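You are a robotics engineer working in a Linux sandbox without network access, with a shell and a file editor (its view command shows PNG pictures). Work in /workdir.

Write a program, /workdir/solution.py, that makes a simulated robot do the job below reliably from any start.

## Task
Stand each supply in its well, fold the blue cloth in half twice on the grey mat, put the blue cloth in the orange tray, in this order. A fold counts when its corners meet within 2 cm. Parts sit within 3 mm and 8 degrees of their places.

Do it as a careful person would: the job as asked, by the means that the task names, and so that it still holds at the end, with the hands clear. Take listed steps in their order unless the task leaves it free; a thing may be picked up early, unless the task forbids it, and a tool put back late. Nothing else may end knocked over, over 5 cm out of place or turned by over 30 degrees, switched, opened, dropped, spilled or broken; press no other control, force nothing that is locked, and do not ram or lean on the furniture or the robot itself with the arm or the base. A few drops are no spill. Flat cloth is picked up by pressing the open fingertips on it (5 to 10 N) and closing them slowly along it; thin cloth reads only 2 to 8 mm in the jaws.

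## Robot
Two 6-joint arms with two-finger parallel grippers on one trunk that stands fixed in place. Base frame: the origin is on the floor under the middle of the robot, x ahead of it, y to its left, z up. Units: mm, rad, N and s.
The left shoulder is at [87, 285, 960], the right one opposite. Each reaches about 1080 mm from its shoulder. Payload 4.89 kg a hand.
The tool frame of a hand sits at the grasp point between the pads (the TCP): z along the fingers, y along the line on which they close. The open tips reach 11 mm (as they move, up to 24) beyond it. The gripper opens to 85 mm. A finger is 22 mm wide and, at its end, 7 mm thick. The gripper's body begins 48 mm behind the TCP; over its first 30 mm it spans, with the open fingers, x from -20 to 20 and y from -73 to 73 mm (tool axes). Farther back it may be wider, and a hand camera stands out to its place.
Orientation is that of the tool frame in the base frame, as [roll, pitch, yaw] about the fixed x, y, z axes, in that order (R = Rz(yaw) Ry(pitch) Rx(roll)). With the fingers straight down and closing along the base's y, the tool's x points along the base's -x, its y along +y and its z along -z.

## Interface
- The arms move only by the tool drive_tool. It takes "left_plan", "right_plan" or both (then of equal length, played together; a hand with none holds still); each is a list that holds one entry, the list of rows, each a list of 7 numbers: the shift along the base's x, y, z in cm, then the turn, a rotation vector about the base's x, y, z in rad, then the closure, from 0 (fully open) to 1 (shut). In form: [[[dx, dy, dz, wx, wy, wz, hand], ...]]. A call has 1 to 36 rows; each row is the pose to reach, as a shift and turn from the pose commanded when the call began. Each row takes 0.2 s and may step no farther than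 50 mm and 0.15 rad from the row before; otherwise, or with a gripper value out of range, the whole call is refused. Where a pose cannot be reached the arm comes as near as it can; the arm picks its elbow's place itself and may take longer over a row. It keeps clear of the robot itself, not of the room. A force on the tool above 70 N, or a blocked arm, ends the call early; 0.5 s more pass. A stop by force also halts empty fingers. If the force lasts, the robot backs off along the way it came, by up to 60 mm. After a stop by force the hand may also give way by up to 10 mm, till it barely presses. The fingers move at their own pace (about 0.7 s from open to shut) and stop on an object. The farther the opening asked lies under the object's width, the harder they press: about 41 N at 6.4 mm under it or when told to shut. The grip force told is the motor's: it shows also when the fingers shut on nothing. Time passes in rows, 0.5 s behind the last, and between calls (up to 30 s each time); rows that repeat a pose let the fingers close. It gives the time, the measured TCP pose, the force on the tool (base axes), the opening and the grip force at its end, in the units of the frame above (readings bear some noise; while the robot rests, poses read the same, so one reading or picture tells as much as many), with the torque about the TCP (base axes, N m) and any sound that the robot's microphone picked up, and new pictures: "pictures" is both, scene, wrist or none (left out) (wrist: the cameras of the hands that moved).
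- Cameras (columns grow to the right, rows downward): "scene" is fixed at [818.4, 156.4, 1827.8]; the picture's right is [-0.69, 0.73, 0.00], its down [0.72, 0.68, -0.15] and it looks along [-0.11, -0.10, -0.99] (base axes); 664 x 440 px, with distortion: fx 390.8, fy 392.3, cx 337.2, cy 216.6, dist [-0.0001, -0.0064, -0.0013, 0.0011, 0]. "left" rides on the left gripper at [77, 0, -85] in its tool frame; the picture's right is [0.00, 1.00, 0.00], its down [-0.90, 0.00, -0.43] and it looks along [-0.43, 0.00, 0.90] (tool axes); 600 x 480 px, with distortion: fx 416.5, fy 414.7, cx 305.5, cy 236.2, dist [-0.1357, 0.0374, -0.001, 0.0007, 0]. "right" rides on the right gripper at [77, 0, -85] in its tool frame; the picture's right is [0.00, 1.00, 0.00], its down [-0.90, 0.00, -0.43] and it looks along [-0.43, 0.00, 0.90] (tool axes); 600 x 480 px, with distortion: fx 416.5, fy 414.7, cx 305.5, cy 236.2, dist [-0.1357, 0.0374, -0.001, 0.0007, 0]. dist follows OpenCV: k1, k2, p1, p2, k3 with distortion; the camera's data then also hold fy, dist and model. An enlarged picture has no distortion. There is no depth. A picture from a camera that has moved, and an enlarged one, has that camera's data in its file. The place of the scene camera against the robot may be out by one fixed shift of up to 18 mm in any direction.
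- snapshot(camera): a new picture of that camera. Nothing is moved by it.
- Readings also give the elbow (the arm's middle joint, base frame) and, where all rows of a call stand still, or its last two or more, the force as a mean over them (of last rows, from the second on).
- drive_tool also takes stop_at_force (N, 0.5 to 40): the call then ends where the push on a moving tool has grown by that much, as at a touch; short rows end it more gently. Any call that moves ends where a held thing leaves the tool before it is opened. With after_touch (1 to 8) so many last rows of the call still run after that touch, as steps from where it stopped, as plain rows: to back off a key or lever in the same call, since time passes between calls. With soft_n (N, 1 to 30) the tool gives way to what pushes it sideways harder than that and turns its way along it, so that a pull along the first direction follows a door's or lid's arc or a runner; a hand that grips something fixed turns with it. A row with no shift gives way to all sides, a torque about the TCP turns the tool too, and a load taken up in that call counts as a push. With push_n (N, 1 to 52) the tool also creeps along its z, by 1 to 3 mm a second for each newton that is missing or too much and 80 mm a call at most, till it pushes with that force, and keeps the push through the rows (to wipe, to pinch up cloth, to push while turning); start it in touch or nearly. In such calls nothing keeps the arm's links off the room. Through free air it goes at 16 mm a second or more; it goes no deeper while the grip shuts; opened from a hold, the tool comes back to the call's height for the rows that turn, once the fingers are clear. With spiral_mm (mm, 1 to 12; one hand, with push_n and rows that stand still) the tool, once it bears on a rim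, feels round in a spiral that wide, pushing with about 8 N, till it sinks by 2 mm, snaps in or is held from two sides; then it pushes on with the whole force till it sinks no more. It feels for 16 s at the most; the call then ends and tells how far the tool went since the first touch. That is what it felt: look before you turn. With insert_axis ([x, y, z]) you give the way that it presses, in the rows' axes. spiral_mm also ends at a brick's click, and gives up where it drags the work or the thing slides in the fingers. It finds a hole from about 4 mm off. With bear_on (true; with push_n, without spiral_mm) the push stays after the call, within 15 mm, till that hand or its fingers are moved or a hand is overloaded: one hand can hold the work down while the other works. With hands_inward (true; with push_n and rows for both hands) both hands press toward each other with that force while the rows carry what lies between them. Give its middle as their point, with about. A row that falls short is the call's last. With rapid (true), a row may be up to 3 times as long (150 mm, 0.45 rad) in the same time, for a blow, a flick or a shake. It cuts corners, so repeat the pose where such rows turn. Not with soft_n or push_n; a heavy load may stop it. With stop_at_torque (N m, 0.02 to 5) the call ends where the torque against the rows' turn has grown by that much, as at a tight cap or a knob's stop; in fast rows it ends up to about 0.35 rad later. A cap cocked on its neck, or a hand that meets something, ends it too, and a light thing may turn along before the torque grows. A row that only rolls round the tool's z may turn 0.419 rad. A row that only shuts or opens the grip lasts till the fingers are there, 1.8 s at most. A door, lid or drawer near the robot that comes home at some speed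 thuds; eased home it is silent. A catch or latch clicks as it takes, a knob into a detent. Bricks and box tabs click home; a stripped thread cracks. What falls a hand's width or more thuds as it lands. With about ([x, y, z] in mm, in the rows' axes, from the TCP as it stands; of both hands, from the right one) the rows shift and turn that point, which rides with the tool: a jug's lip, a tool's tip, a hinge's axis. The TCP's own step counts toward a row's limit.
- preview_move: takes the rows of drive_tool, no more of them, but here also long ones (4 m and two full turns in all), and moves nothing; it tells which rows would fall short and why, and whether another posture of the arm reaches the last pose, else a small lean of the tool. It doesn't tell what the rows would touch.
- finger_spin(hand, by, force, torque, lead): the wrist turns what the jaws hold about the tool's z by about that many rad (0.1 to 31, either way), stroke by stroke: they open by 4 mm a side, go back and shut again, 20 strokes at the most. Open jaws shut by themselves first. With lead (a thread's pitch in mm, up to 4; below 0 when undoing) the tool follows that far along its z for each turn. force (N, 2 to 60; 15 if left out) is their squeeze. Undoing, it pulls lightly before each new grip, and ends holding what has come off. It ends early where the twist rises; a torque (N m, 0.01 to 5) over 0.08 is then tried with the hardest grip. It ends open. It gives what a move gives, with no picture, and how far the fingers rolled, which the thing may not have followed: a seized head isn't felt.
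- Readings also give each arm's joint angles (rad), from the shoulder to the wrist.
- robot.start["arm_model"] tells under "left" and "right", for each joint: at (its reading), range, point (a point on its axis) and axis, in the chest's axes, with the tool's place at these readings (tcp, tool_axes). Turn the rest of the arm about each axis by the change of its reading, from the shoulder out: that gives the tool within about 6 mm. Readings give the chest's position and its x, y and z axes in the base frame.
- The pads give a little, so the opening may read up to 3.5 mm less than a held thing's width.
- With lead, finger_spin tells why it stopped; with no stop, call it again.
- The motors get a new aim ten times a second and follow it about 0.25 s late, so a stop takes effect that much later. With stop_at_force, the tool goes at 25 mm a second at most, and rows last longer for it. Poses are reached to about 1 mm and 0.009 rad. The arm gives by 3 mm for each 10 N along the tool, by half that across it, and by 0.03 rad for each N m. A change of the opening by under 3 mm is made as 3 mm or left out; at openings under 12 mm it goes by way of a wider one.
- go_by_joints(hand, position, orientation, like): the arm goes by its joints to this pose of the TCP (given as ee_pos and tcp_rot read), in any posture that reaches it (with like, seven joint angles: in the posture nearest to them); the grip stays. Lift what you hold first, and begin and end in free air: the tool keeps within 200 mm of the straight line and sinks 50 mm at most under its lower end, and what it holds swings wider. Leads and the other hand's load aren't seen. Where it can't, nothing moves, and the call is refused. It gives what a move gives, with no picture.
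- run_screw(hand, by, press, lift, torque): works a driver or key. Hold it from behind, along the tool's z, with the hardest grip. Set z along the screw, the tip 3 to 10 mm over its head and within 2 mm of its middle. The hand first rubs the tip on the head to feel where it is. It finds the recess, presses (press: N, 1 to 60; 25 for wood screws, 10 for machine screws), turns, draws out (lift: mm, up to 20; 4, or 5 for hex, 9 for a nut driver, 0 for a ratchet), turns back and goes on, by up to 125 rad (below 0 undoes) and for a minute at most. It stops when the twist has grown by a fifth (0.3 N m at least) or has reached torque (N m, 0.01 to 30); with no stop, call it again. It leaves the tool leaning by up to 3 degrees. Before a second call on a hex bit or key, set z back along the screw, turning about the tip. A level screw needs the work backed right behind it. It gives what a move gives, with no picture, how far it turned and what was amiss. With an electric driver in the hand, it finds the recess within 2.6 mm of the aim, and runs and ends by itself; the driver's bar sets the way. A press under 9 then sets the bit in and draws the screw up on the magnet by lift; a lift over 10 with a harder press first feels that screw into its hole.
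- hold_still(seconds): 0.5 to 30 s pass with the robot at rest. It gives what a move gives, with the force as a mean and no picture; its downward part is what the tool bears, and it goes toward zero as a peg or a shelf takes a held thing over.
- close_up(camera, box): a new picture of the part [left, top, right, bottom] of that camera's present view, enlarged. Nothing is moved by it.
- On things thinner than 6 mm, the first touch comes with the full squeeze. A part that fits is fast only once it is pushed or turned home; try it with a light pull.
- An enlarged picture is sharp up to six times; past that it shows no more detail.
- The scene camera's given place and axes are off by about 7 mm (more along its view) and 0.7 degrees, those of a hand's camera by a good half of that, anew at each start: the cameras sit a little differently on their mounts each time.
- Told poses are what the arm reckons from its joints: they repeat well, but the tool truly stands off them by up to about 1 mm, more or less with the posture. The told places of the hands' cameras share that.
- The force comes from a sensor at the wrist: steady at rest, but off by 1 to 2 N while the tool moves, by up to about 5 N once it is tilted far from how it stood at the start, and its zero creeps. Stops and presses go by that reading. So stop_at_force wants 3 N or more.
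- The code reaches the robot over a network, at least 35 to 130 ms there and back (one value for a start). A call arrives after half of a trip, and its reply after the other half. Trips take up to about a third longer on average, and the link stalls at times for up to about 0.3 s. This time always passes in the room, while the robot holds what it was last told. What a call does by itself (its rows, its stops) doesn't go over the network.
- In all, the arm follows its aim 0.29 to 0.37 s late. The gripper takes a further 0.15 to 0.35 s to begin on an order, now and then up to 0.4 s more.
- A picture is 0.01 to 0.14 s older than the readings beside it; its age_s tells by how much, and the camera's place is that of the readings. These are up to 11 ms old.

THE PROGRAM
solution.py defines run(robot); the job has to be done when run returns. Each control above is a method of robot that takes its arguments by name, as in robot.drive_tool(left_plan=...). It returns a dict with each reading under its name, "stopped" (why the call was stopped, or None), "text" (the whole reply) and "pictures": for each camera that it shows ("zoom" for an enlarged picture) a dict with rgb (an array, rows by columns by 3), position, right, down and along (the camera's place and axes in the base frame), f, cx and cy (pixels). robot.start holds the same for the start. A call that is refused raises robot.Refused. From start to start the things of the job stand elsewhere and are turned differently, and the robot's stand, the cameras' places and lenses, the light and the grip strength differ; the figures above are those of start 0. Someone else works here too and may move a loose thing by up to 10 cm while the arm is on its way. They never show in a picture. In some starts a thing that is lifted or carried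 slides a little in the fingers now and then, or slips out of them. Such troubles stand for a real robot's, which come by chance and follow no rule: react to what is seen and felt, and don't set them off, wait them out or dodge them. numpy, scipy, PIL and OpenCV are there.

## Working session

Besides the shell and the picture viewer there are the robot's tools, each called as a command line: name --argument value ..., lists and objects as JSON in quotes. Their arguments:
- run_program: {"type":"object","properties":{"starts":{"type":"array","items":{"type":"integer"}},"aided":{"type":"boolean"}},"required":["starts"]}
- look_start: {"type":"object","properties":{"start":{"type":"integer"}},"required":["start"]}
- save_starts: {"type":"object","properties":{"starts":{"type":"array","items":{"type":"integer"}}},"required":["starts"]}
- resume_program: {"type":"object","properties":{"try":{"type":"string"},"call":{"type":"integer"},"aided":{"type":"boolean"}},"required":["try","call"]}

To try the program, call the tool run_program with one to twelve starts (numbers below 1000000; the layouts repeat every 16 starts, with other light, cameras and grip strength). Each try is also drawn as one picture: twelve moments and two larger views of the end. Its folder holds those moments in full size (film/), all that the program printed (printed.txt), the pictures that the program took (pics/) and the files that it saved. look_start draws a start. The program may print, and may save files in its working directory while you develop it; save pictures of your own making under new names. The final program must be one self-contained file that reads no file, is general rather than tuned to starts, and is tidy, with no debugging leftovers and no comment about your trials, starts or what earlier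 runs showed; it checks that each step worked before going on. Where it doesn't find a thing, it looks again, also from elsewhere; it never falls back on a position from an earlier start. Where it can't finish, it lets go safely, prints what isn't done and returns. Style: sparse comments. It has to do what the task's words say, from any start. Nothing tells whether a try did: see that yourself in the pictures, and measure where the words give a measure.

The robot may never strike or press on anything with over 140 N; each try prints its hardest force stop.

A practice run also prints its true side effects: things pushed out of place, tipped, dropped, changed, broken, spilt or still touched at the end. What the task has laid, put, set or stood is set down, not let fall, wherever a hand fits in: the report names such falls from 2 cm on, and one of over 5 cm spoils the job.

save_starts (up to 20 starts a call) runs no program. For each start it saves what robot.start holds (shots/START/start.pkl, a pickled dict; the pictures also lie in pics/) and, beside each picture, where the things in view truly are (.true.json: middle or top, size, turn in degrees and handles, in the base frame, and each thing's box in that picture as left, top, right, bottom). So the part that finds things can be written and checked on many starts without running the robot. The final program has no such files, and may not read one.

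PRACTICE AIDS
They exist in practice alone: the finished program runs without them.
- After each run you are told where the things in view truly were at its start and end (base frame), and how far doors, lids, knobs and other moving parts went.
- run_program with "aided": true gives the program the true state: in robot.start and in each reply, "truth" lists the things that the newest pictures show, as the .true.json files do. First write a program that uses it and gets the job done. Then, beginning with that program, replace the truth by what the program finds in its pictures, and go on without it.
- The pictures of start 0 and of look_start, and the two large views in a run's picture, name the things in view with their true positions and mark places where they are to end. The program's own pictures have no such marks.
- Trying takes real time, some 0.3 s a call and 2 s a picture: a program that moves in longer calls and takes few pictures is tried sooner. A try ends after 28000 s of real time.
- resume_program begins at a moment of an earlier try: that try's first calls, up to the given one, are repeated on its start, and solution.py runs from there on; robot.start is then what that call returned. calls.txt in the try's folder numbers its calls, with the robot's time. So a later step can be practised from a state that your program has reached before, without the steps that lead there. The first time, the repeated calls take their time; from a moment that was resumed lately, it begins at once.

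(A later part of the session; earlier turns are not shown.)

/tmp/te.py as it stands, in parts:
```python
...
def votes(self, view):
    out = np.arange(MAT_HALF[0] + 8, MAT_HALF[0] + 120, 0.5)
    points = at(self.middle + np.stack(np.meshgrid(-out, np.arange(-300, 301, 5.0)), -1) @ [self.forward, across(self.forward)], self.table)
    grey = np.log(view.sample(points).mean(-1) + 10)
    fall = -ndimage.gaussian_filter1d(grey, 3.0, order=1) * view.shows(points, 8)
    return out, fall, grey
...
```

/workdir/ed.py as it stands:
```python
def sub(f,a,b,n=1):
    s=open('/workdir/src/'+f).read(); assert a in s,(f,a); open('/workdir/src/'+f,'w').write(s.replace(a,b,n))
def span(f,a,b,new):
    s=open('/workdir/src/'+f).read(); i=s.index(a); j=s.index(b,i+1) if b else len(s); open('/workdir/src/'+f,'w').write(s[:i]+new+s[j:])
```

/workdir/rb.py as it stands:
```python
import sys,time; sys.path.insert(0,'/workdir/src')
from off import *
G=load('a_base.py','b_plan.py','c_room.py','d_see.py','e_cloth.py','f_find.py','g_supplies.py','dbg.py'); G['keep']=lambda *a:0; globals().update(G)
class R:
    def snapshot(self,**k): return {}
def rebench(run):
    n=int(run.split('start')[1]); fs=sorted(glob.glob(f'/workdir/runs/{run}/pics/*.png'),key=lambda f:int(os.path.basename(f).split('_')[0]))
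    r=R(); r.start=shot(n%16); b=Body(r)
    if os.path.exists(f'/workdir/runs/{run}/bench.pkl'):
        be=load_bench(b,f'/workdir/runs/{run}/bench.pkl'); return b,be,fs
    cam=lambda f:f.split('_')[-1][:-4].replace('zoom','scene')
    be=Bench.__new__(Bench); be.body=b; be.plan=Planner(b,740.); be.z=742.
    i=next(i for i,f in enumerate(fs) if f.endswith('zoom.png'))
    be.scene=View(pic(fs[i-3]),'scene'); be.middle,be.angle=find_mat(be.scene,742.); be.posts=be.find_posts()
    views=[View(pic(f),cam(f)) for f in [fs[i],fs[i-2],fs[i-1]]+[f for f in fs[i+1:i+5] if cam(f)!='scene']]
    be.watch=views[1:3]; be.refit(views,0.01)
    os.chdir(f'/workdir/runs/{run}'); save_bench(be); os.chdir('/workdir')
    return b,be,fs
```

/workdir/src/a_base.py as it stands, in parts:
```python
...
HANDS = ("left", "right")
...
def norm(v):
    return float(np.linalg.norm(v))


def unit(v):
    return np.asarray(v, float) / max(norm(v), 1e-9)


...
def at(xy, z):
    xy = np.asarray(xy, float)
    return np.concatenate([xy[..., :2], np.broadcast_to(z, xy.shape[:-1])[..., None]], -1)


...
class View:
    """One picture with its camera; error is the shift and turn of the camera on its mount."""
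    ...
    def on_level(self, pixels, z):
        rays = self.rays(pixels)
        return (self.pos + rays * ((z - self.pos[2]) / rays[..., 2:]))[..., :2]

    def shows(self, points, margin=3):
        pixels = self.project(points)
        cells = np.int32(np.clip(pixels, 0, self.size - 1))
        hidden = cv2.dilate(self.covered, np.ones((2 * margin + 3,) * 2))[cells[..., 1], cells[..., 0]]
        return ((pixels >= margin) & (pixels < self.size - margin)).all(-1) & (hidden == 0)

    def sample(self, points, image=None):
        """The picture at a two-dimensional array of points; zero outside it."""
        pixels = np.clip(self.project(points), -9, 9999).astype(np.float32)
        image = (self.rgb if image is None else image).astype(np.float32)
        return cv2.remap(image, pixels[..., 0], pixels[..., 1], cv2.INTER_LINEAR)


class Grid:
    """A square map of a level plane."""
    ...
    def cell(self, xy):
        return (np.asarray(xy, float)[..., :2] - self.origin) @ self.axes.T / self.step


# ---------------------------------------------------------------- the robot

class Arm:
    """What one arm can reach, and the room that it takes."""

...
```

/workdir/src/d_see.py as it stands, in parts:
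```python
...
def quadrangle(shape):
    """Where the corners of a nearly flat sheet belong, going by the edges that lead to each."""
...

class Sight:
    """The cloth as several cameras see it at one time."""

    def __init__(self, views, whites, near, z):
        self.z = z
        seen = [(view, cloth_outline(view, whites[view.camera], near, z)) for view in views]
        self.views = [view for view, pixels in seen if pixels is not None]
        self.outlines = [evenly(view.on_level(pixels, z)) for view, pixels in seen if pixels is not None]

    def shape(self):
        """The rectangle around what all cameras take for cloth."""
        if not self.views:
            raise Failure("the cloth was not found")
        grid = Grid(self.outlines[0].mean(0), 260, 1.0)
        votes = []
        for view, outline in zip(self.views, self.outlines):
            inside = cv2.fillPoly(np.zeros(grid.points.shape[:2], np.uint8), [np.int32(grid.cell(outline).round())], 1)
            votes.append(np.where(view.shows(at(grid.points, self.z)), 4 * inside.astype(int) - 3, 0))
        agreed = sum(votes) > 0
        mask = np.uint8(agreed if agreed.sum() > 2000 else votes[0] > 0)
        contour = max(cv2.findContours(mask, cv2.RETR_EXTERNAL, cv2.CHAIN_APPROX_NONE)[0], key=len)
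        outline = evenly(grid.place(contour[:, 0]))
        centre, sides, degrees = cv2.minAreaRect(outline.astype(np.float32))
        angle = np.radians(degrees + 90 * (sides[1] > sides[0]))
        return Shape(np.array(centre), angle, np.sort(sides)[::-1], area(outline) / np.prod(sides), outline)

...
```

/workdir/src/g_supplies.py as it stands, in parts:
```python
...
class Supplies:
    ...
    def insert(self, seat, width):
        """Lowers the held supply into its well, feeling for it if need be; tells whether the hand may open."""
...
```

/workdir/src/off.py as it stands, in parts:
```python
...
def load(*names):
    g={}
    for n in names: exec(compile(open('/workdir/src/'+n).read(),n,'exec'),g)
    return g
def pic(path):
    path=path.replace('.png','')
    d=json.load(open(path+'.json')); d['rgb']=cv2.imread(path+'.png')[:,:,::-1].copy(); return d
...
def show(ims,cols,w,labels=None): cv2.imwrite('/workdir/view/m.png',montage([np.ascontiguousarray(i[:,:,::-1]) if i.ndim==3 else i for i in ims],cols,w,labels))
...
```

View /workdir/view/m.png

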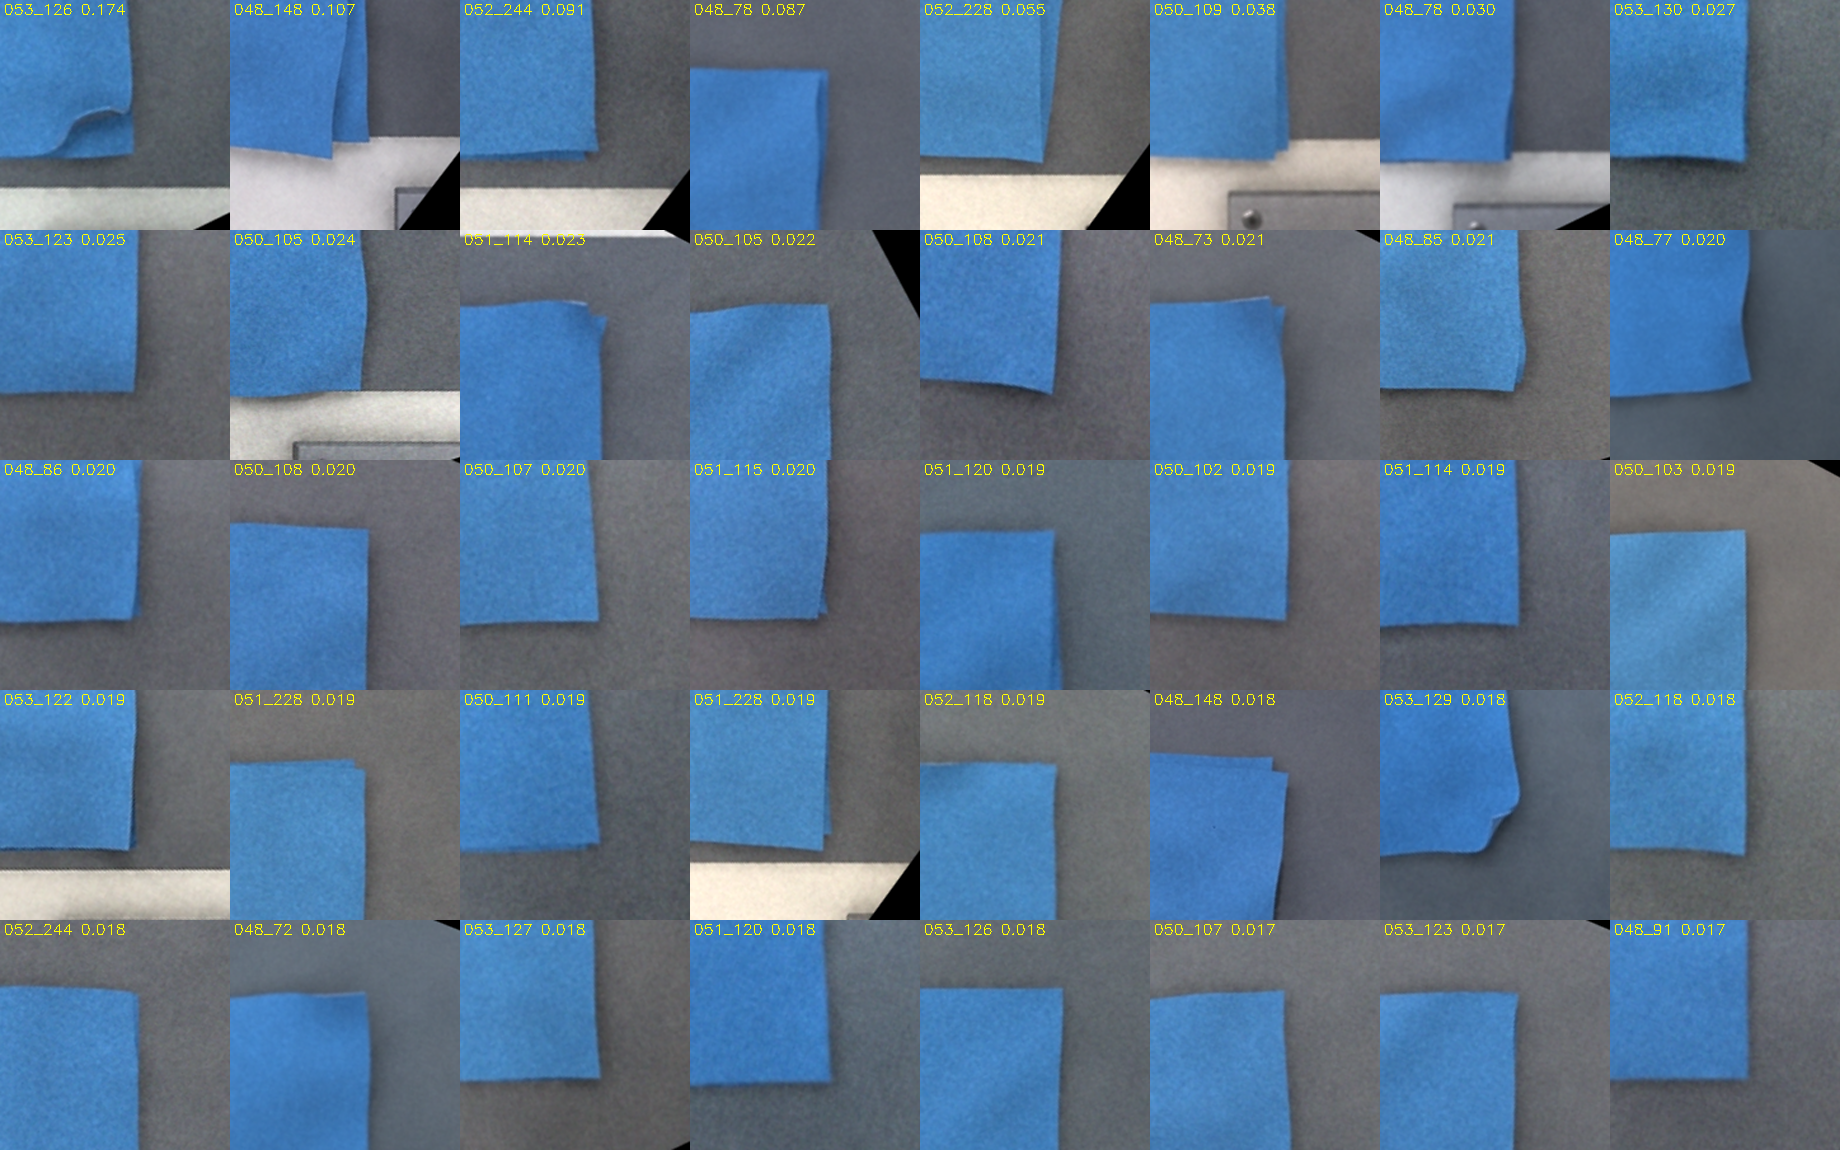

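```bash
cd /workdir && python3 - <<'EOF'
from ed import *
sub('d_see.py','''class Sight:''','''def setback(view, shape, corner, z):
    """How far a layer stays short of the corner, going by a missing tip or a hem that shows inside the outline."""
    grid = Grid(corner, 40, 0.5, shape.angle)
    depth = grid.step * ndimage.distance_transform_edt(grid.filled(shape.outline))
    shade = np.log(view.sample(at(grid.points, z))[..., 2] + 5)
    hem = ndimage.gaussian_gradient_magnitude(shade, 2.0) > 0.06 * grid.step
    return max(np.sort(depth * hem, None)[-30], cdist([corner], shape.outline).min())


class Sight:''')
sub('d_see.py','''            inside = cv2.fillPoly(np.zeros(grid.points.shape[:2], np.uint8), [np.int32(grid.cell(outline).round())], 1)
            votes.append(np.where(view.shows(at(grid.points, self.z)), 4 * inside.astype(int) - 3, 0))''','''            votes.append(np.where(view.shows(at(grid.points, self.z)), 4 * grid.filled(outline).astype(int) - 3, 0))''')
sub('a_base.py','''/ self.step


# -----''','''/ self.step

    def filled(self, outline):
        return cv2.fillPoly(np.zeros(self.points.shape[:2], np.uint8), [np.int32(self.cell(outline).round())], 1)


# -----''')
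EOF
cat > /tmp/curl3.py <<'EOF'
import sys; sys.path.insert(0,'/workdir')
from rb import *
G['note']=lambda *a:0
R={0:[],1:[],2:[]}
for run in sorted(os.path.basename(p) for p in glob.glob('/workdir/runs/05[0123]_start*')+glob.glob('/workdir/runs/04[78]_start*')):
    try: b,be,fs=rebench(run)
    except Exception as e: continue
    num=lambda f:int(os.path.basename(f).split('_')[0]); cam=lambda f:f.split('_')[-1][:-4]
    for f,g in zip(fs,fs[1:]):
        if num(f)>20 and cam(f) in HANDS and cam(g)=='zoom' and num(g)==num(f)+1 and json.load(open(g[:-4]+'.json'))['position'][2]<1400:
            v=View(pic(g),cam(f),b.error[cam(f)]); c=v.on_level(v.size/2,746.)
            try: sh=Sight([v],be.white,c,748.).shape()
            except Exception: continue
            st=0 if sh.sides[0]>200 else 1 if norm(sh.centre-be.middle)<220 else 2
            for c in quadrangle(sh):
                grid=Grid(c+20*unit(sh.centre-c),45,0.5,sh.angle); rgb=v.sample(at(grid.points,746.))
                R[st].append((float(setback(v,sh,c,748.)),run,np.uint8(np.clip(rgb*190/np.percentile(rgb[...,2][grid.filled(sh.outline)>0],60),0,255))))
T=[]
for st in R:
    R[st].sort(key=lambda r:-r[0]); print(st,len(R[st]),[round(r[0],1) for r in R[st][:24]]); T+=R[st][:8]
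show([r[2] for r in T],8,230,[f'{r[1][:3]}_{r[1][9:]} {r[0]:.1f}' for r in T])
EOF
python3 /tmp/curl3.py; grep -n "snapshot\|close_up" runs/053_start126/calls.txt | sed -n 48,75p | cut -d: -f2 | tr '\n' ';'
```

```text
0 192 [16.5, 13.5, 12.1, 6.8, 5.9, 5.7, 5.5, 5.5, 5.4, 5.4, 5.3, 5.2, 5.2, 5.1, 5.0, 5.0, 4.9, 4.9, 4.9, 4.8, 4.8, 4.7, 4.6, 4.6]
1 208 [12.0, 11.8, 11.5, 10.5, 10.5, 10.3, 9.5, 9.0, 9.0, 8.5, 8.5, 8.5, 8.0, 8.0, 8.0, 7.8, 7.6, 7.5, 7.3, 7.0, 7.0, 7.0, 6.9, 6.6]
2 196 [15.1, 13.6, 13.2, 13.0, 12.5, 11.0, 10.5, 10.0, 9.0, 9.0, 8.6, 8.5, 8.4, 8.0, 8.0, 7.6, 7.5, 7.1, 7.0, 6.9, 6.7, 6.6, 6.5, 6.5]
170 418.6 s close_up;171 418.7 s close_up;175 437.1 s close_up;181 454.4 s close_up;182 454.6 s close_up;183 454.7 s close_up;196 480.3 s snapshot;197 480.7 s close_up;205 504.4 s close_up;206 504.5 s close_up;207 504.7 s close_up;211 521.9 s close_up;217 537.6 s close_up;218 537.8 s close_up;219 538.0 s close_up;227 553.7 s snapshot;228 553.8 s close_up;230 557.4 s snapshot;238 589.5 s close_up;239 589.7 s close_up;240 589.8 s close_up;246 620.4 s snapshot;252 636.3 s snapshot;254 637.8 s close_up;262 655.6 s snapshot;263 655.8 s close_up;265 658.9 s snapshot;267 661.7 s snapshot;
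```

View /workdir/view/m.png

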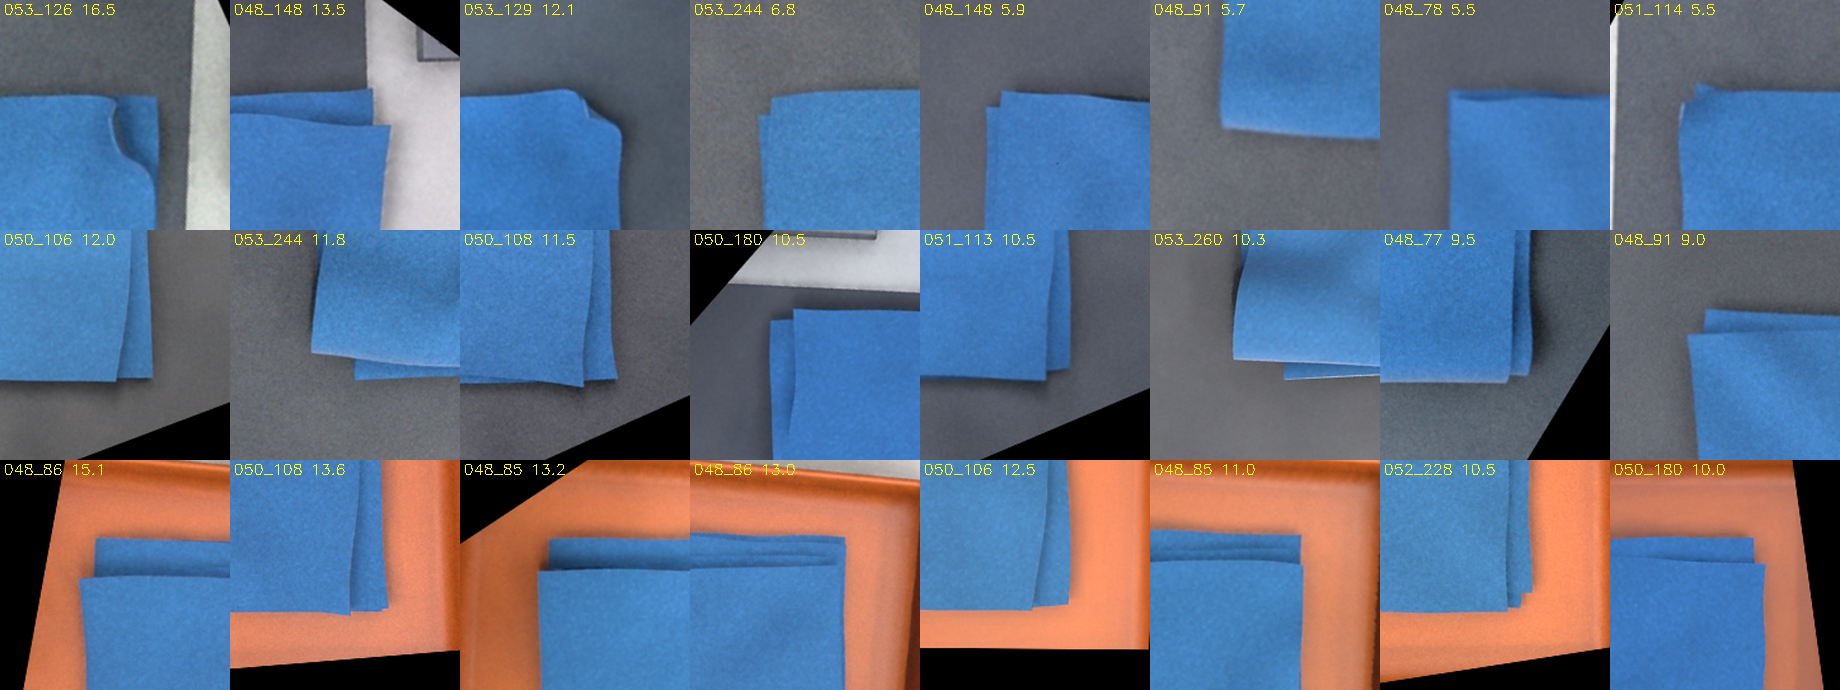

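```bash
cd /workdir; ls src; wc -l src/*; cat src/e_cloth.py
```

```text
a_base.py
b_plan.py
c_room.py
d_see.py
dbg.py
e_cloth.py
exp.py
exp_fold.py
exp_loop.py
exp_sup.py
f_find.py
g_supplies.py
h_run.py
kin_test.py
logwrap.py
off.py
old2_e_cloth.py
old3_e_cloth.py
old4_e_cloth.py
old5_e_cloth.py
old6_e_cloth.py
old_base.py
old_dbg.py
old_e_cloth.py
x_edge.py
   321 src/a_base.py
   159 src/b_plan.py
   267 src/c_room.py
   214 src/d_see.py
    90 src/dbg.py
   723 src/e_cloth.py
    15 src/exp.py
    20 src/exp_fold.py
    31 src/exp_loop.py
     6 src/exp_sup.py
   129 src/f_find.py
   319 src/g_supplies.py
    34 src/h_run.py
    11 src/kin_test.py
    13 src/logwrap.py
    19 src/off.py
   387 src/old2_e_cloth.py
   422 src/old3_e_cloth.py
   541 src/old4_e_cloth.py
   464 src/old5_e_cloth.py
   508 src/old6_e_cloth.py
   213 src/old_base.py
    66 src/old_dbg.py
   288 src/old_e_cloth.py
   116 src/x_edge.py
  5376 total


# ---------------------------------------------------------------- handling the cloth

# Fingertips on the cloth: the point between them, the heading they close along, the heading that is to lie
# along the line of the hands, the stroke that leads to the point, and where a leaning hand goes in further.
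Hold = namedtuple("Hold", "point axis way stroke deeper", defaults=(None, np.zeros(2), np.zeros(2)))

# The cloth ends as a rectangle of width and length that begins margin before the line of the hands.
# It is drawn over the mat by drag; with a span, the hands are first parted about that far, till it is taut.
Job = namedtuple("Job", "width length margin drag span")
SPREAD = Job(SIDE, SIDE, 20.0, 30.0, 190.0)
DRAW_OUT = Job(130.0, 310.0, 15.0, 0.0, None)
Course = namedtuple("Course", "steps frames")
CORNER_INSET = 24.0
PINCH_OPENING = 48.0
PRESS_OPENING = 70.0
PAT_OPENING = 12.0
FLAT_OPENING = 75.0
FLAT_PITCHES = (0.15, 0.3, 0.45, 0.6)
SIDE_OVERHANG = (15.0, 16.5)
TIP_OVERHANG = 30.0
EDGE_GAP = 3.0
MOST_LOOKS = 120
FOLD_INSET = 20.0
FOLD_SHORT = (4.0, 1.0)
STOW_SHORT = 7.0
FOLD_ARC = ((0.03, 28), (0.22, 72), (0.6, 97), (0.81, 60), (1, 16))
# The least that the jaws read on one, two and four layers.
LEAST_THICKNESS = (0.5, 1.9, 3.0)
# How much longer than its share of the sheet the two sides of a neat fold may measure together.
HALF_ALLOWANCE, QUARTER_ALLOWANCE, STOWED_ALLOWANCE = 30.0, 25.0, 20.0


def corner_hold(point, inward, inset, turn=np.pi / 2):
    """A hold across a corner; turn is the angle from the line of the hands to the corner's inward direction."""
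    return Hold(point[:2] + inset * unit(inward), heading(inward) + np.pi / 2, heading(inward) - turn,
                deeper=unit(inward))


def flat_pose(point, way, pitch, splay, flip):
    """Jaws around a sheet that leaves them toward way, pitch below level; splay turns the fingers in its plane."""
    ahead, side = at(np.cos(pitch) * along(way), -np.sin(pitch)), at(across(along(way)), 0)
    y, z = flip * np.cross(ahead, side), np.cos(splay) * ahead + np.sin(splay) * side
    return pose_of(point - PAD_HALF_WIDTH * abs(np.sin(splay)) * ahead, np.c_[np.cross(y, z), y, z])


def scooping(pose, opening):
    """A flat pose shifted so that the lower one of the opened fingertips stands straight under the shut ones."""
    _, closing, fingers = tool_frame(pose)[1].T
    return shifted(pose, 0.94 * (opening / 2 * np.sign(closing[2]) * closing + tip_retreat(opening) * fingers)[:2])


class FromAbove:
    """What the fingertips do on top of the cloth: pinch it up and lay it out, tug it, slide it."""

    def __init__(self, bench):
        self.bench, self.body, self.plan = bench, bench.body, bench.plan
        self.z = bench.z + 2

    def grasps(self, holds):
        """Ways for the hands to take the holds, as cost and poses in the holds' order, cheapest first."""
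        found = []
        for order, flips in product(permutations(HANDS, len(holds)), product((1, -1), repeat=len(holds))):
            wishes = {}
            for hand, hold, flip in zip(order, holds, flips):
                pose = self.body.arm[hand].unwound(make_pose(at(hold.point, self.z), hold.axis + flip * np.pi / 2))
                wishes[hand] = Wish(pose[:3], pose[3], level=True, hold=hold)
            cost, frame = self.plan.frame(wishes)
            if frame:
                found.append((cost, {h: frame[h] for h in order}))
        return sorted(found, key=lambda grasp: grasp[0])

    def places(self, job):
        """Cost, middle and direction of the spots on the mat where the cloth can lie."""
        found = []
        for turn, x, y in product(np.arange(8) * np.pi / 4, (-75, -45, -15, 20), (-35, 0, 35)):
            half = np.max([abs(turned([job.length / 2, sign * job.width / 2], turn)) for sign in (1, -1)], 0)
            centre, angle = self.bench.middle + turned([x, y], self.bench.angle), self.bench.angle + turn
            hem = [[*centre + turned([job.length / 2 + job.drag, side], angle), self.z + 40, 25]
                   for side in np.linspace(-0.5, 0.5, 7) * job.width]
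            if (abs(np.array([x + 18, y])) + half < MAT_HALF + [12, 0]).all() and gap(np.array(hem), self.plan.things) > 0:
                found.append(((abs(x + 15) + abs(y)) / 400 + 0.02 * abs(wrap(turn)), centre, angle))
        return sorted(found, key=lambda place: place[0])

    def sweep(self, holds, grasp, job, centre, angle):
        """Wishes that lift the holds, bring them over the spot and lay the cloth down behind them."""
        points = np.array([pose[:2] for pose in grasp.values()])
        middle, chord = points.mean(0), points[-1] - points[0]
        first = heading(chord) if len(holds) == 2 else holds[0].way
        turn = wrap(angle - np.pi / 2 - first)
        hang = job.length - 0.6 * job.margin
        line = centre - along(angle) * (job.length / 2 - job.margin)
        top = line + along(angle) * (hang + job.drag)

        def step(centre, part, apart, height, level=False):
            return {h: Wish(at(centre + sign * apart / 2 * along(first + part * turn), pose[2] + height),
                            pose[3] + part * (turn - wrap(hold.way - first)),
                            (pose[4:] @ along(pose[3]), 0.0), level)
                    for (h, pose), hold, sign in zip(grasp.items(), holds, (-1, 1))}

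        close = np.clip(norm(chord) - 30, 95, job.span - 60) if job.span else norm(chord)
        span = job.span or close
        return [step(middle, 0, (close + norm(chord)) / 2, 50), step(middle, 0, close, hang),
                step((middle + top) / 2, 0.5, close, hang + 25), step(top, 1, close, hang + 25),
                step(top, 1, span, hang + 25), step(top, 1, span, hang - 12 - 0.1 * job.drag),
                step((top + line) / 2, 1, span, hang * 0.42), step(line, 1, span, 7, True)]

    def course(self, holds, job):
        """The cheapest course from the holds to a spot on the mat."""
        least, best = np.inf, None
        grasps = self.grasps(holds)
        for (cost, centre, angle), (more, grasp) in product(self.places(job), grasps):
            steps = self.sweep(holds, grasp, job, centre, angle)
            limit = 2 * (least - cost - more)
            if limit > 0 and self.plan.frames(steps[-1:], None, limit)[1]:
                total, frames = self.plan.frames(steps, grasp, limit)
                if frames:
                    least, best = cost + more + total / 2 - 0.05, Course(steps, [grasp] + frames)
        note("plan", job[:2], least, *([(h, p.round(2)) for h, p in f.items()] for f in (best.frames if best else [])[::8]))
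        return best

    def hover(self, frame, opening):
        """Brings the hands over the frame."""
        return any(self.plan.approach({h: raised(pose, height) for h, pose in frame.items()}, opening) for height in (70, 40))

    def touch(self, frame, opening):
        """Sets the open fingertips on the cloth."""
        if not self.hover(frame, opening):
            return False
        self.body.follow({h: raised(pose, 3 - tip_retreat(opening)) for h, pose in frame.items()}, speed=90)
        return True

    def rise(self, hands):
        self.body.follow({h: raised(self.body.aim[h], 70) for h in hands}, speed=110)

    def held(self, hands):
        return all(self.body.width(h) > 0.8 for h in hands)

    def pinch(self, hands):
        """Presses the fingertips down and closes them slowly along the cloth."""
        body = self.body
        body.grip(hands, *[PINCH_OPENING] * 5, *np.arange(PINCH_OPENING, -1, -4), 0, push_n=8)
        rep(body, "pinch", hands)
        body.follow({h: raised(body.aim[h], 14) for h in hands}, speed=40, opening=0)
        rep(body, "lifted", hands)
        return self.held(hands)

    def stretch(self, course):
        """Parts the hands till the cloth is taut; gives the frames that lay it down at that span."""
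        body, frame = self.body, course.frames[5]
        first, second = frame.values()
        ways = {h: sign * unit(second[:3] - first[:3]) for h, sign in zip(frame, (-1, 1))}
        wide = {h: shifted(frame[h], 20 * ways[h]) for h in frame}
        body.follow(frame, *[wide] * self.plan.passable(frame, wide), speed=12, stop_at_force=3.5)
        rep(body, "taut", frame)
        extra = np.mean([(body.aim[h] - frame[h])[:3] @ ways[h] for h in frame]) - 3
        note("extra", extra)
        for level in (True, False):
            steps = [{h: wish._replace(point=wish.point + extra * ways[h], level=level and wish.level)
                      for h, wish in step.items()} for step in course.steps[5:]]
            frames = self.plan.frames(steps, {h: body.aim[h] for h in frame})[1]
            if frames:
                return frames
        note("NOREPLAN")
        return [{h: shifted(pose, np.clip(extra, -4, 0) * ways[h]) for h, pose in f.items()} for f in course.frames[6:]]

    def alone(self, hand):
        """Takes the cloth over the middle of the mat with one hand, and gives the frames that let it down."""
        pose = self.body.aim[hand]
        for inland, yaw in product((170, 130), (pose[3], self.bench.angle)):
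            frames = self.plan.frames([{hand: Wish(at(self.bench.place(inland + more, 0), z), yaw)}
                                       for more, z in ((20, pose[2]), (0, self.z + 25))])[1]
            if frames and self.plan.approach(frames[0], 0):
                return frames[1:]
        return None

    def lower(self, frames):
        """Lays the hanging cloth down; if one of two hands has lost it, well away from the table's edge."""
        for _ in range(2):
            holding = [h for h in frames[0] if self.held([h]) and self.body.aim[h][2] > self.z + 120]
            if len(holding) == 1 < len(frames[0]):
                note("ALONE")
                frames = self.alone(*holding) or frames
            if not self.body.follow(*frames, speed=90, dwell=1):
                break
            rep(self.body, "STOPPED", frames[0])
            frames = frames[-1:]

    def lay_out(self, course, job):
        body, frames = self.body, course.frames
        hands = list(frames[0])
        if not self.touch(frames[0], PINCH_OPENING):
            return
        if self.pinch(hands):
            if body.follow(*frames[1:5], speed=110, dwell=3):
                rep(body, "STOPPED", hands)
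                self.plan.travel(frames[4])
            rep(body, "up", hands)
            if forced("slip"): body.grip(hands[startno() % 2:][:1], 40, 40, 40, 40, 40, 0, 0, 0)
            self.lower(self.stretch(course) if job.span and self.held(hands) else frames[5:])
            rep(body, "down", hands)
        body.grip(hands, 15, 30, 45, 60)
        self.rise(hands)

    def tug(self, ends, amount):
        """Presses on two points and draws them apart."""
        body, way = self.body, unit(ends[1] - ends[0])
        holds = [Hold(end + sign * amount / 2 * way, heading(way) + np.pi / 2, stroke=sign * amount / 2 * way)
                 for end, sign in zip(ends, (-1, 1))]
        for _, frame in self.grasps(holds)[:2]:
            strokes = {h: hold.stroke for h, hold in zip(frame, holds)}
            if self.touch({h: shifted(frame[h], -strokes[h]) for h in frame}, 30):
                body.grip(frame, *[30] * 4, push_n=4)
                body.follow({h: shifted(body.aim[h], strokes[h]) for h in frame}, speed=10, push_n=4, stop_at_force=6)
                rep(body, "tugged", frame)
                eased = {h: shifted(body.aim[h], at(-unit(strokes[h]), 2)) for h in frame}
                body.follow(eased, {h: raised(eased[h], 70) for h in frame}, speed=110)
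                return True
        return False

    def slide(self, holds, *stations):
        """Presses on the holds and takes their middle through stations of place and turn."""
        body, centre = self.body, np.mean([hold.point for hold in holds], 0)
        rows = np.array([[*centre, 0.0]] + [[*place, turn] for place, turn in stations])
        rows = np.vstack([np.linspace(a, b, 3 + int(abs(b[2] - a[2]) / 0.2))[1:] for a, b in zip(rows, rows[1:])])
        least, best = np.inf, None
        for cost, grasp in self.grasps(holds):
            steps = [{h: Wish(at(row[:2] + turned(hold.point - centre, row[2]), self.z), pose[3] + row[2],
                              level=True, hold=hold)
                      for (h, pose), hold in zip(grasp.items(), holds)} for row in rows]
            more, frames = self.plan.frames(steps, grasp, least - cost)
            if frames:
                least, best = cost + more, [grasp] + frames
        note("shove", least, len(holds), stations)
        if best is None or not self.touch(best[0], PRESS_OPENING):
            return False
        body.grip(best[0], *[PRESS_OPENING] * 5, push_n=4)
        sunk = {h: body.aim[h][2] - pose[2] for h, pose in best[0].items()}
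        body.follow(*({h: raised(frame[h], sunk[h]) for h in sunk} for frame in best[1:]), speed=50, dwell=1, push_n=4)
        rep(body, "slid", sunk)
        self.rise(sunk)
        return True

    def brush(self, tip, inward):
        """Strokes outward over a corner, which lays back a tip that is turned up."""
        stroke = -65 * unit(inward)
        for _, frame in self.grasps([Hold(tip, heading(inward), stroke=stroke)]):
            (hand, pose), = frame.items()
            if self.touch({hand: shifted(pose, -stroke)}, 0):
                self.body.move(hand, raised(pose, 2), speed=40)
                rep(self.body, "brushed", [hand])
                return self.rise([hand])

    def pat(self, tip, inward, z):
        """Presses down the layers at a corner, coming over them from the inside."""
        body, inward = self.body, unit(inward)
        for axis in heading(inward) + np.array([0.5, 0.25, 0.75]) * np.pi:
            for _, frame in self.grasps([Hold(tip + 12 * inward, axis, stroke=-25 * inward)]):
                (hand, pose), = frame.items()
                pose = raised(pose, z - self.z)
                if self.hover({hand: shifted(pose, 25 * inward)}, PAT_OPENING):
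                    body.move(hand, shifted(pose, at(25 * inward, 30)), raised(pose, 12), speed=70)
< truncated lines 316-518 >
...         else:
                raise Failure("the cloth lies out of reach")
            sight, slides = self.look(), slides + 1

    def square_up(self, corners, slack):
        """Draws out the side or diagonal that falls short the most; False if none does."""
        sides = np.linalg.norm(corners - np.roll(corners, -1, 0), axis=1)
        diagonals = np.linalg.norm(corners[:2] - corners[2:], axis=1)
        needs = [(SIDE + 1 - side, i, (i + 1) % 4) for i, side in enumerate(sides)]
        needs += [(max(diagonals.mean(), (SIDE + 1) * np.sqrt(2)) - length, i, i + 2) for i, length in enumerate(diagonals)]
        inner = corners + 0.2 * (corners.mean(0) - corners)
        note("QUAD", sides.round(), diagonals.round())
        return any(need > 4 + slack and self.above.tug(inner[[i, j]], need + 3) for need, i, j in sorted(needs, reverse=True))

    def comb(self, middle, way):
        """Lets the corner on that side hang over the table's edge, where it falls open, and draws the cloth back.

        Gives the turn that this has made.
        """
        bench = self.bench
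        turn = wrap(bench.angle + np.pi - way)
        note("COMB")
        if not self.above.slide([Hold(middle, way - np.pi / 2)], *[(bench.place(inland, 0), turn) for inland in (185, 50)]):
            return 0.0
        for inland, axis in product((125, 90, 50), (np.pi / 2, 1.0, -1.0)):
            if self.above.slide([Hold(bench.place(inland, 0), bench.angle + axis)], (bench.place(inland + 140, 0), 0.0)):
                break
        return turn

    def smooth(self, least_share):
        """Combs, brushes and tugs a sheet that is open enough. Gives the last sight, and whether it lies flat and square."""
        tugs, brushes, combed, tugged = 0, 0, [], False
        while True:
            sight = self.look()
            shape = sight.shape()
            share = area(shape.outline) / SIDE ** 2
            if share < min(least_share + 0.065 * tugs, 0.76):
                return sight, False
            corners = quadrangle(shape)
            middle, spots = corners.mean(0), np.vstack([corners, full_square(shape)])
            allowed = np.repeat([14, 24], 4) + 1.5 * self.brushings
            missing = cdist(spots, shape.outline).min(1) + np.minimum(self.bench.inland(spots), 0) - allowed
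            tucked = missing[:8 if tugged else 4].max() > 0
            ways = [heading(spot - middle) for spot in spots]
            combings = np.array([sum(abs(wrap(way - old)) < 0.7 for old in combed) for way in ways])
            turned_up = corners[(missing[:4] > 0) & (combings[:4] > brushes)]
            note("blunt", missing.round(), combings, share)
            if len(turned_up):
                self.above.brush(turned_up[0], middle - turned_up[0])
                self.above.pat(turned_up[0] + 12 * unit(middle - turned_up[0]), middle - turned_up[0], self.z)
                brushes, self.brushings = brushes + 1, self.brushings + 1
            elif tucked and share > 0.76 and len(combed) < (2 if share < 0.84 else 5):
                way = ways[(missing - 30 * combings).argmax()]
                turn = self.comb(middle, way)
                combed, tugged = [old + turn for old in combed + [way]], False
            elif tugs < 6 + len(combed) and self.square_up(corners, min(tugs, 5) / 2):
                tugs, tugged = tugs + 1, True
            else:
                return sight, share > 0.97 and not tucked

    def spread(self):
        """Opens the cloth till it lies flat and square, and gives its corners."""
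        lifts = 0
        while True:
            sight, flat = self.smooth(0.76 - 0.065 * min(lifts, 2))
            if flat:
                return quadrangle(sight.shape())
            self.open_further(sight, lifts)
            lifts += 1

    def fold_course(self, corners, open_side):
        """The corners run anticlockwise from the near left one. If need be, a strip is led by its open side alone."""
        inset = FOLD_INSET * unit(corners[1] - corners[0])
        both = [corners[[0, 3]] + inset, corners[[1, 2]] - inset]
        alone = [corners[[1, 2]] - 2 * inset] if inset @ open_side > 0 else [corners[[0, 3]] + 2 * inset]
        for sides, pull in product([both] + [alone] * int(open_side.any()), (0, 35, 66)):
            cost, frames = self.edge.course(*(self.edge.fold_paths(*side, pull, FOLD_SHORT[self.folds]) for side in sides))
            if frames:
                return cost + pull / 50 + 3 * (sides is alone), frames
        return np.inf, None

    def at_edge(self, corners, aside):
        """The turn and the new corners that let the first side overhang the table's edge."""
        points = corners - corners.mean(0)
        turn = wrap(self.bench.angle - np.pi / 2 - heading(points[1] - points[0]))
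        points = np.array([turned(point, turn) for point in points])
        return turn, points + self.bench.place(-points[0] @ self.bench.forward - SIDE_OVERHANG[self.folds], aside)

    def shove(self, corners, goal, turn):
        """Slides the flat cloth's middle to the goal; an open sheet with both hands if they can."""
        middle, sides = corners.mean(0), [corners[1] - corners[0], corners[2] - corners[1]]
        options = [[Hold(middle + sign * 0.35 * side, heading(side) + np.pi / 2) for sign in (1, -1)]
                   for side in sides if area(corners) > 0.75 * SIDE ** 2]
        return any(self.above.slide(holds, (goal, turn)) for holds in options + [[Hold(middle, heading(sides[1]))]])

    def fold(self, corners):
        """Slides one end over the table's edge and lays it on the other end."""
        bench = self.bench
        found, costs = [], {}
        room = MAT_HALF[1] - SIDE / 2 / (1 + self.folds)
        for first, aside in product(range(4), (0, -21, 21, -42, 42, -55, 55, -100, 100)):
            points = np.roll(corners, first, 0)
            turn, goal = self.at_edge(points, aside)
            if norm(points[2] - points[1]) > 0.9 * SIDE and abs(aside) <= room:
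                if aside not in costs:
                    cost = self.fold_course(goal, turned(self.open_side, turn))[0] + (abs(aside) > room - 10)
                    costs[aside] = min(cost, 12 + self.plan.random.random()) + self.missed_at[self.folds].count(aside) ** 2
                found.append((costs[aside] + abs(turn) / 3 + norm((goal - points).mean(0)) / 400, points, aside))
        _, corners, aside = min(found, key=lambda way: way[0])
        note("costs", costs)
        for tries in range(4):
            turn, goal = self.at_edge(corners, aside)
            if tries and abs(bench.inland(corners[:2]) + SIDE_OVERHANG[self.folds]).max() < 2.5 + tries:
                break
            if not self.shove(corners, goal.mean(0), turn):
                return False
            self.open_side = turned(self.open_side, turn)
            rel(self, "edge", bench.forward)
            corners = quadrangle(self.look().shape())
            corners = corners[cdist(goal, corners).argmin(1)]
            note("seen overhang", -bench.inland(corners[:2]))
            for near, far in ((0, 3), (1, 2)):
                corners[near] = corners[far] + unit(corners[near] - corners[far]) * norm(goal[near] - goal[far])
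            note("overhang", -bench.inland(corners[:2]), corners.round().ravel())
        pleated = self.folds == 0 and norm(corners[1] - corners[0]) < SIDE - 18
        frames = not pleated and self.edge.bite(lambda: self.fold_course(corners, self.open_side), self.folds)
        if not frames:
            self.missed_at[self.folds].append(aside)
            self.shove(corners, corners.mean(0) + 60 * bench.forward, 0.0)
            return False
        shifts = dict(zip(frames[0], self.corrections(corners, frames[1].values())))
        self.edge.lay(frames[2:4] + [{h: shifted(frame[h], shifts[h]) for h in frame} for frame in frames[4:]])
        self.open_side = unit(self.open_side + bench.forward)
        return True

    def corrections(self, corners, poses):
        """Looks at the cloth in the jaws: how far from the planned place each hand has to lay its corner."""
        bench, axes = self.bench, np.array([self.bench.forward, across(self.bench.forward)])
        view = bench.past_arms(at(1.2 * corners - 0.2 * corners.mean(0), self.z), LINKS)
        keep("held", (vdump(self.body, [view]), bench.white, corners.mean(0), self.z, tcloth(self.body.state), (corners, axes, list(poses))))
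        outlines = Sight([view], bench.white, corners.mean(0), self.z + 2 * self.folds).outlines
        errors = corner_errors(np.reshape(outlines, (-1, 2)) @ axes.T, corners @ axes.T)
        shifts = errors[[3, 2]] + errors[:2] * [1, -1]
        shifts = shifts[cdist([pose[:2] for pose in poses], corners[:2]).argmin(1)]
        shifts[:, 1] = shifts[:, 1].mean()
        note("CORR", errors.round(1).ravel(), shifts.round(1).ravel())
        return np.clip(shifts, -10, 10) @ axes

    def flatten(self, corners, z):
        middle = corners.mean(0)
        for corner in corners:
            if (corner - middle) @ self.open_side > 45:
                self.above.pat(corner, middle - corner, z)

    def tray(self):
        for inland, aside in product((200, 350), (-320, 320)):
            self.bench.uncover(self.bench.place(inland, aside))
            tray = find_tray(self.body.look("scene"), self.bench)
            if tray:
                return tray
        raise Failure("the tray was not found")

    def stow(self, corners):
        """Slides the open corner over the table's edge, lifts the cloth by it and lays it in the tray."""
        bench, middle, tray = self.bench, corners.mean(0), self.tray()
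        inward = middle - corners[(corners @ self.open_side).argmax()]
        found = []
        for swing, aside in product((0, -0.25, 0.25), (0, -45, 45, -90, 90)):
            way = turned(bench.forward, swing)
            tip = bench.place(0, aside) - TIP_OVERHANG * way
            goal, turn = tip + norm(inward) * way, wrap(heading(way) - heading(inward))
            cost = self.edge.course(self.edge.carry_paths(tip, way, *tray))[0]
            found.append((cost + abs(turn) / 6 + abs(swing) / 2 + norm(goal - middle) / 400, goal, turn, tip, way))
        for cost, goal, turn, tip, way in sorted(found, key=lambda way: way[0]):
            if cost < np.inf and self.above.slide([Hold(middle, heading(inward) + np.pi / 2)], (goal, turn)):
                break
        else:
            raise Failure("the tray is out of reach")
        self.open_side = -way
        rel(self, "edge", bench.forward)
        if norm(self.look().shape().centre - goal) > 12:
            note("MISSED slide")
            return False
        frames = self.edge.bite(lambda: self.edge.course(self.edge.carry_paths(tip, way, *tray)), self.folds)
        if frames is None:
            self.above.slide([Hold(goal, heading(way) + np.pi / 2)], (goal + 80 * bench.forward, 0.0))
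            return False
        self.edge.carry(frames[2:5])
        self.open_side = unit(next(iter(frames[-1].values()))[:2] - tray[0])
        shift = tray_shift(self.body.look("scene"), bench, *tray)
        note("tray shift", shift)
        self.edge.lay([{h: shifted(pose, shift) for h, pose in frame.items()} for frame in frames[4:]])
        return True

    def neat(self, shape, z, allowance):
        """Presses the open corners down and tells whether they meet: layers that lie askew make the outline grow."""
        bench, sides = self.bench, np.array([SIDE / self.folds, SIDE / 2])
        rel(self, f'F{self.folds}', self.bench.forward)
        if abs(shape.sides - sides).max() > 25 or shape.fill < 0.85:
            return False
        self.flatten(quadrangle(shape), z)
        rel(self, f'P{self.folds}', self.bench.forward)
        view = bench.look_down(at(shape.centre, z), 200 + 0.8 * sides[0], 0.12)
        view = self.body.enlarge(view, at(shape.centre + 1.25 * (shape.outline - shape.centre), z))
        keep({HALF_ALLOWANCE: 'f1', QUARTER_ALLOWANCE: 'f2'}.get(allowance, 'tray'), (vdump(self.body, [view]), bench.white, shape.centre, self.z, tcloth(self.body.robot.snapshot(camera='scene')), self.open_side))
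        shape = Sight([view], bench.white, shape.centre, z + 2).shape()
        excess = shape.sides - sides
        note("NEAT", self.folds, excess.round(1), round(shape.fill, 3))
        return excess.sum() < allowance + self.fresh_starts / 2 and excess.min() > -4 and shape.fill > 0.9

    def search(self, near):
        """The cloth's shape as the scene camera sees it, near that place or else around the mat."""
        bench = self.bench
        places = [near] + [bench.place(150, aside) for aside in (0, -400, 400)]
        for withdraw, place in product((bench.uncover, lambda _: bench.stand_back()), places):
            withdraw(place)
            sight = Sight([bench.past_arms(bench.square(place, 330, self.z))], bench.white, place, self.z + 4)
            if sight.views and bench.inland(sight.outlines[0]).max() > 40:
                return sight.shape()
        raise Failure("the cloth was not found")

    def settled(self):
        """Tells whether the cloth lies folded in the tray; if not, it is brought back to the mat."""
        centre, angle = self.tray()
        halves = np.array([along(angle), across(along(angle))]) * TRAY_SIDE / 2
        shape = self.search(centre)
        if beyond(shape.outline, centre, halves).max() < -4 and self.neat(shape, self.z + 5, STOWED_ALLOWANCE):
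            return True
        self.fetch(shape, lambda point: abs(beyond(point, centre, halves)))
        return False

    def fetch(self, shape, room):
        """Pinches the cloth up where there is room, near its open corner, and lays it on the mat."""
        holds = [corner_hold(point, shape.outline.mean(0) - point, 34) for point in shape.outline[::12]]
        holds.sort(key=lambda hold: -10 * min(room(hold.point), 40) - hold.point @ self.open_side)
        course = next(filter(None, (self.above.course([hold], DRAW_OUT) for hold in holds)), None)
        if course:
            self.above.lay_out(course, DRAW_OUT)

    def fold_and_stow(self):
        """Goes on from what each step has left; a fold that is not neat is spread out again."""
        misses = 0
        while True:
            shape = self.folds and misses < 3 and self.look().shape()
            if shape and self.neat(shape, self.z + 3 * (self.folds - 1), (HALF_ALLOWANCE, QUARTER_ALLOWANCE)[self.folds - 1]):
                corners = quadrangle(shape)
            else:
                self.folds, self.open_side, misses = 0, np.zeros(2), 0
                self.fresh_starts += 1
                corners = self.spread()
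            if not (self.fold if self.folds < 2 else self.stow)(corners):
                misses += 1
            elif self.folds < 2:
                self.folds, misses = self.folds + 1, 0
            elif self.settled():
                return
            else:
                self.folds = 0
```

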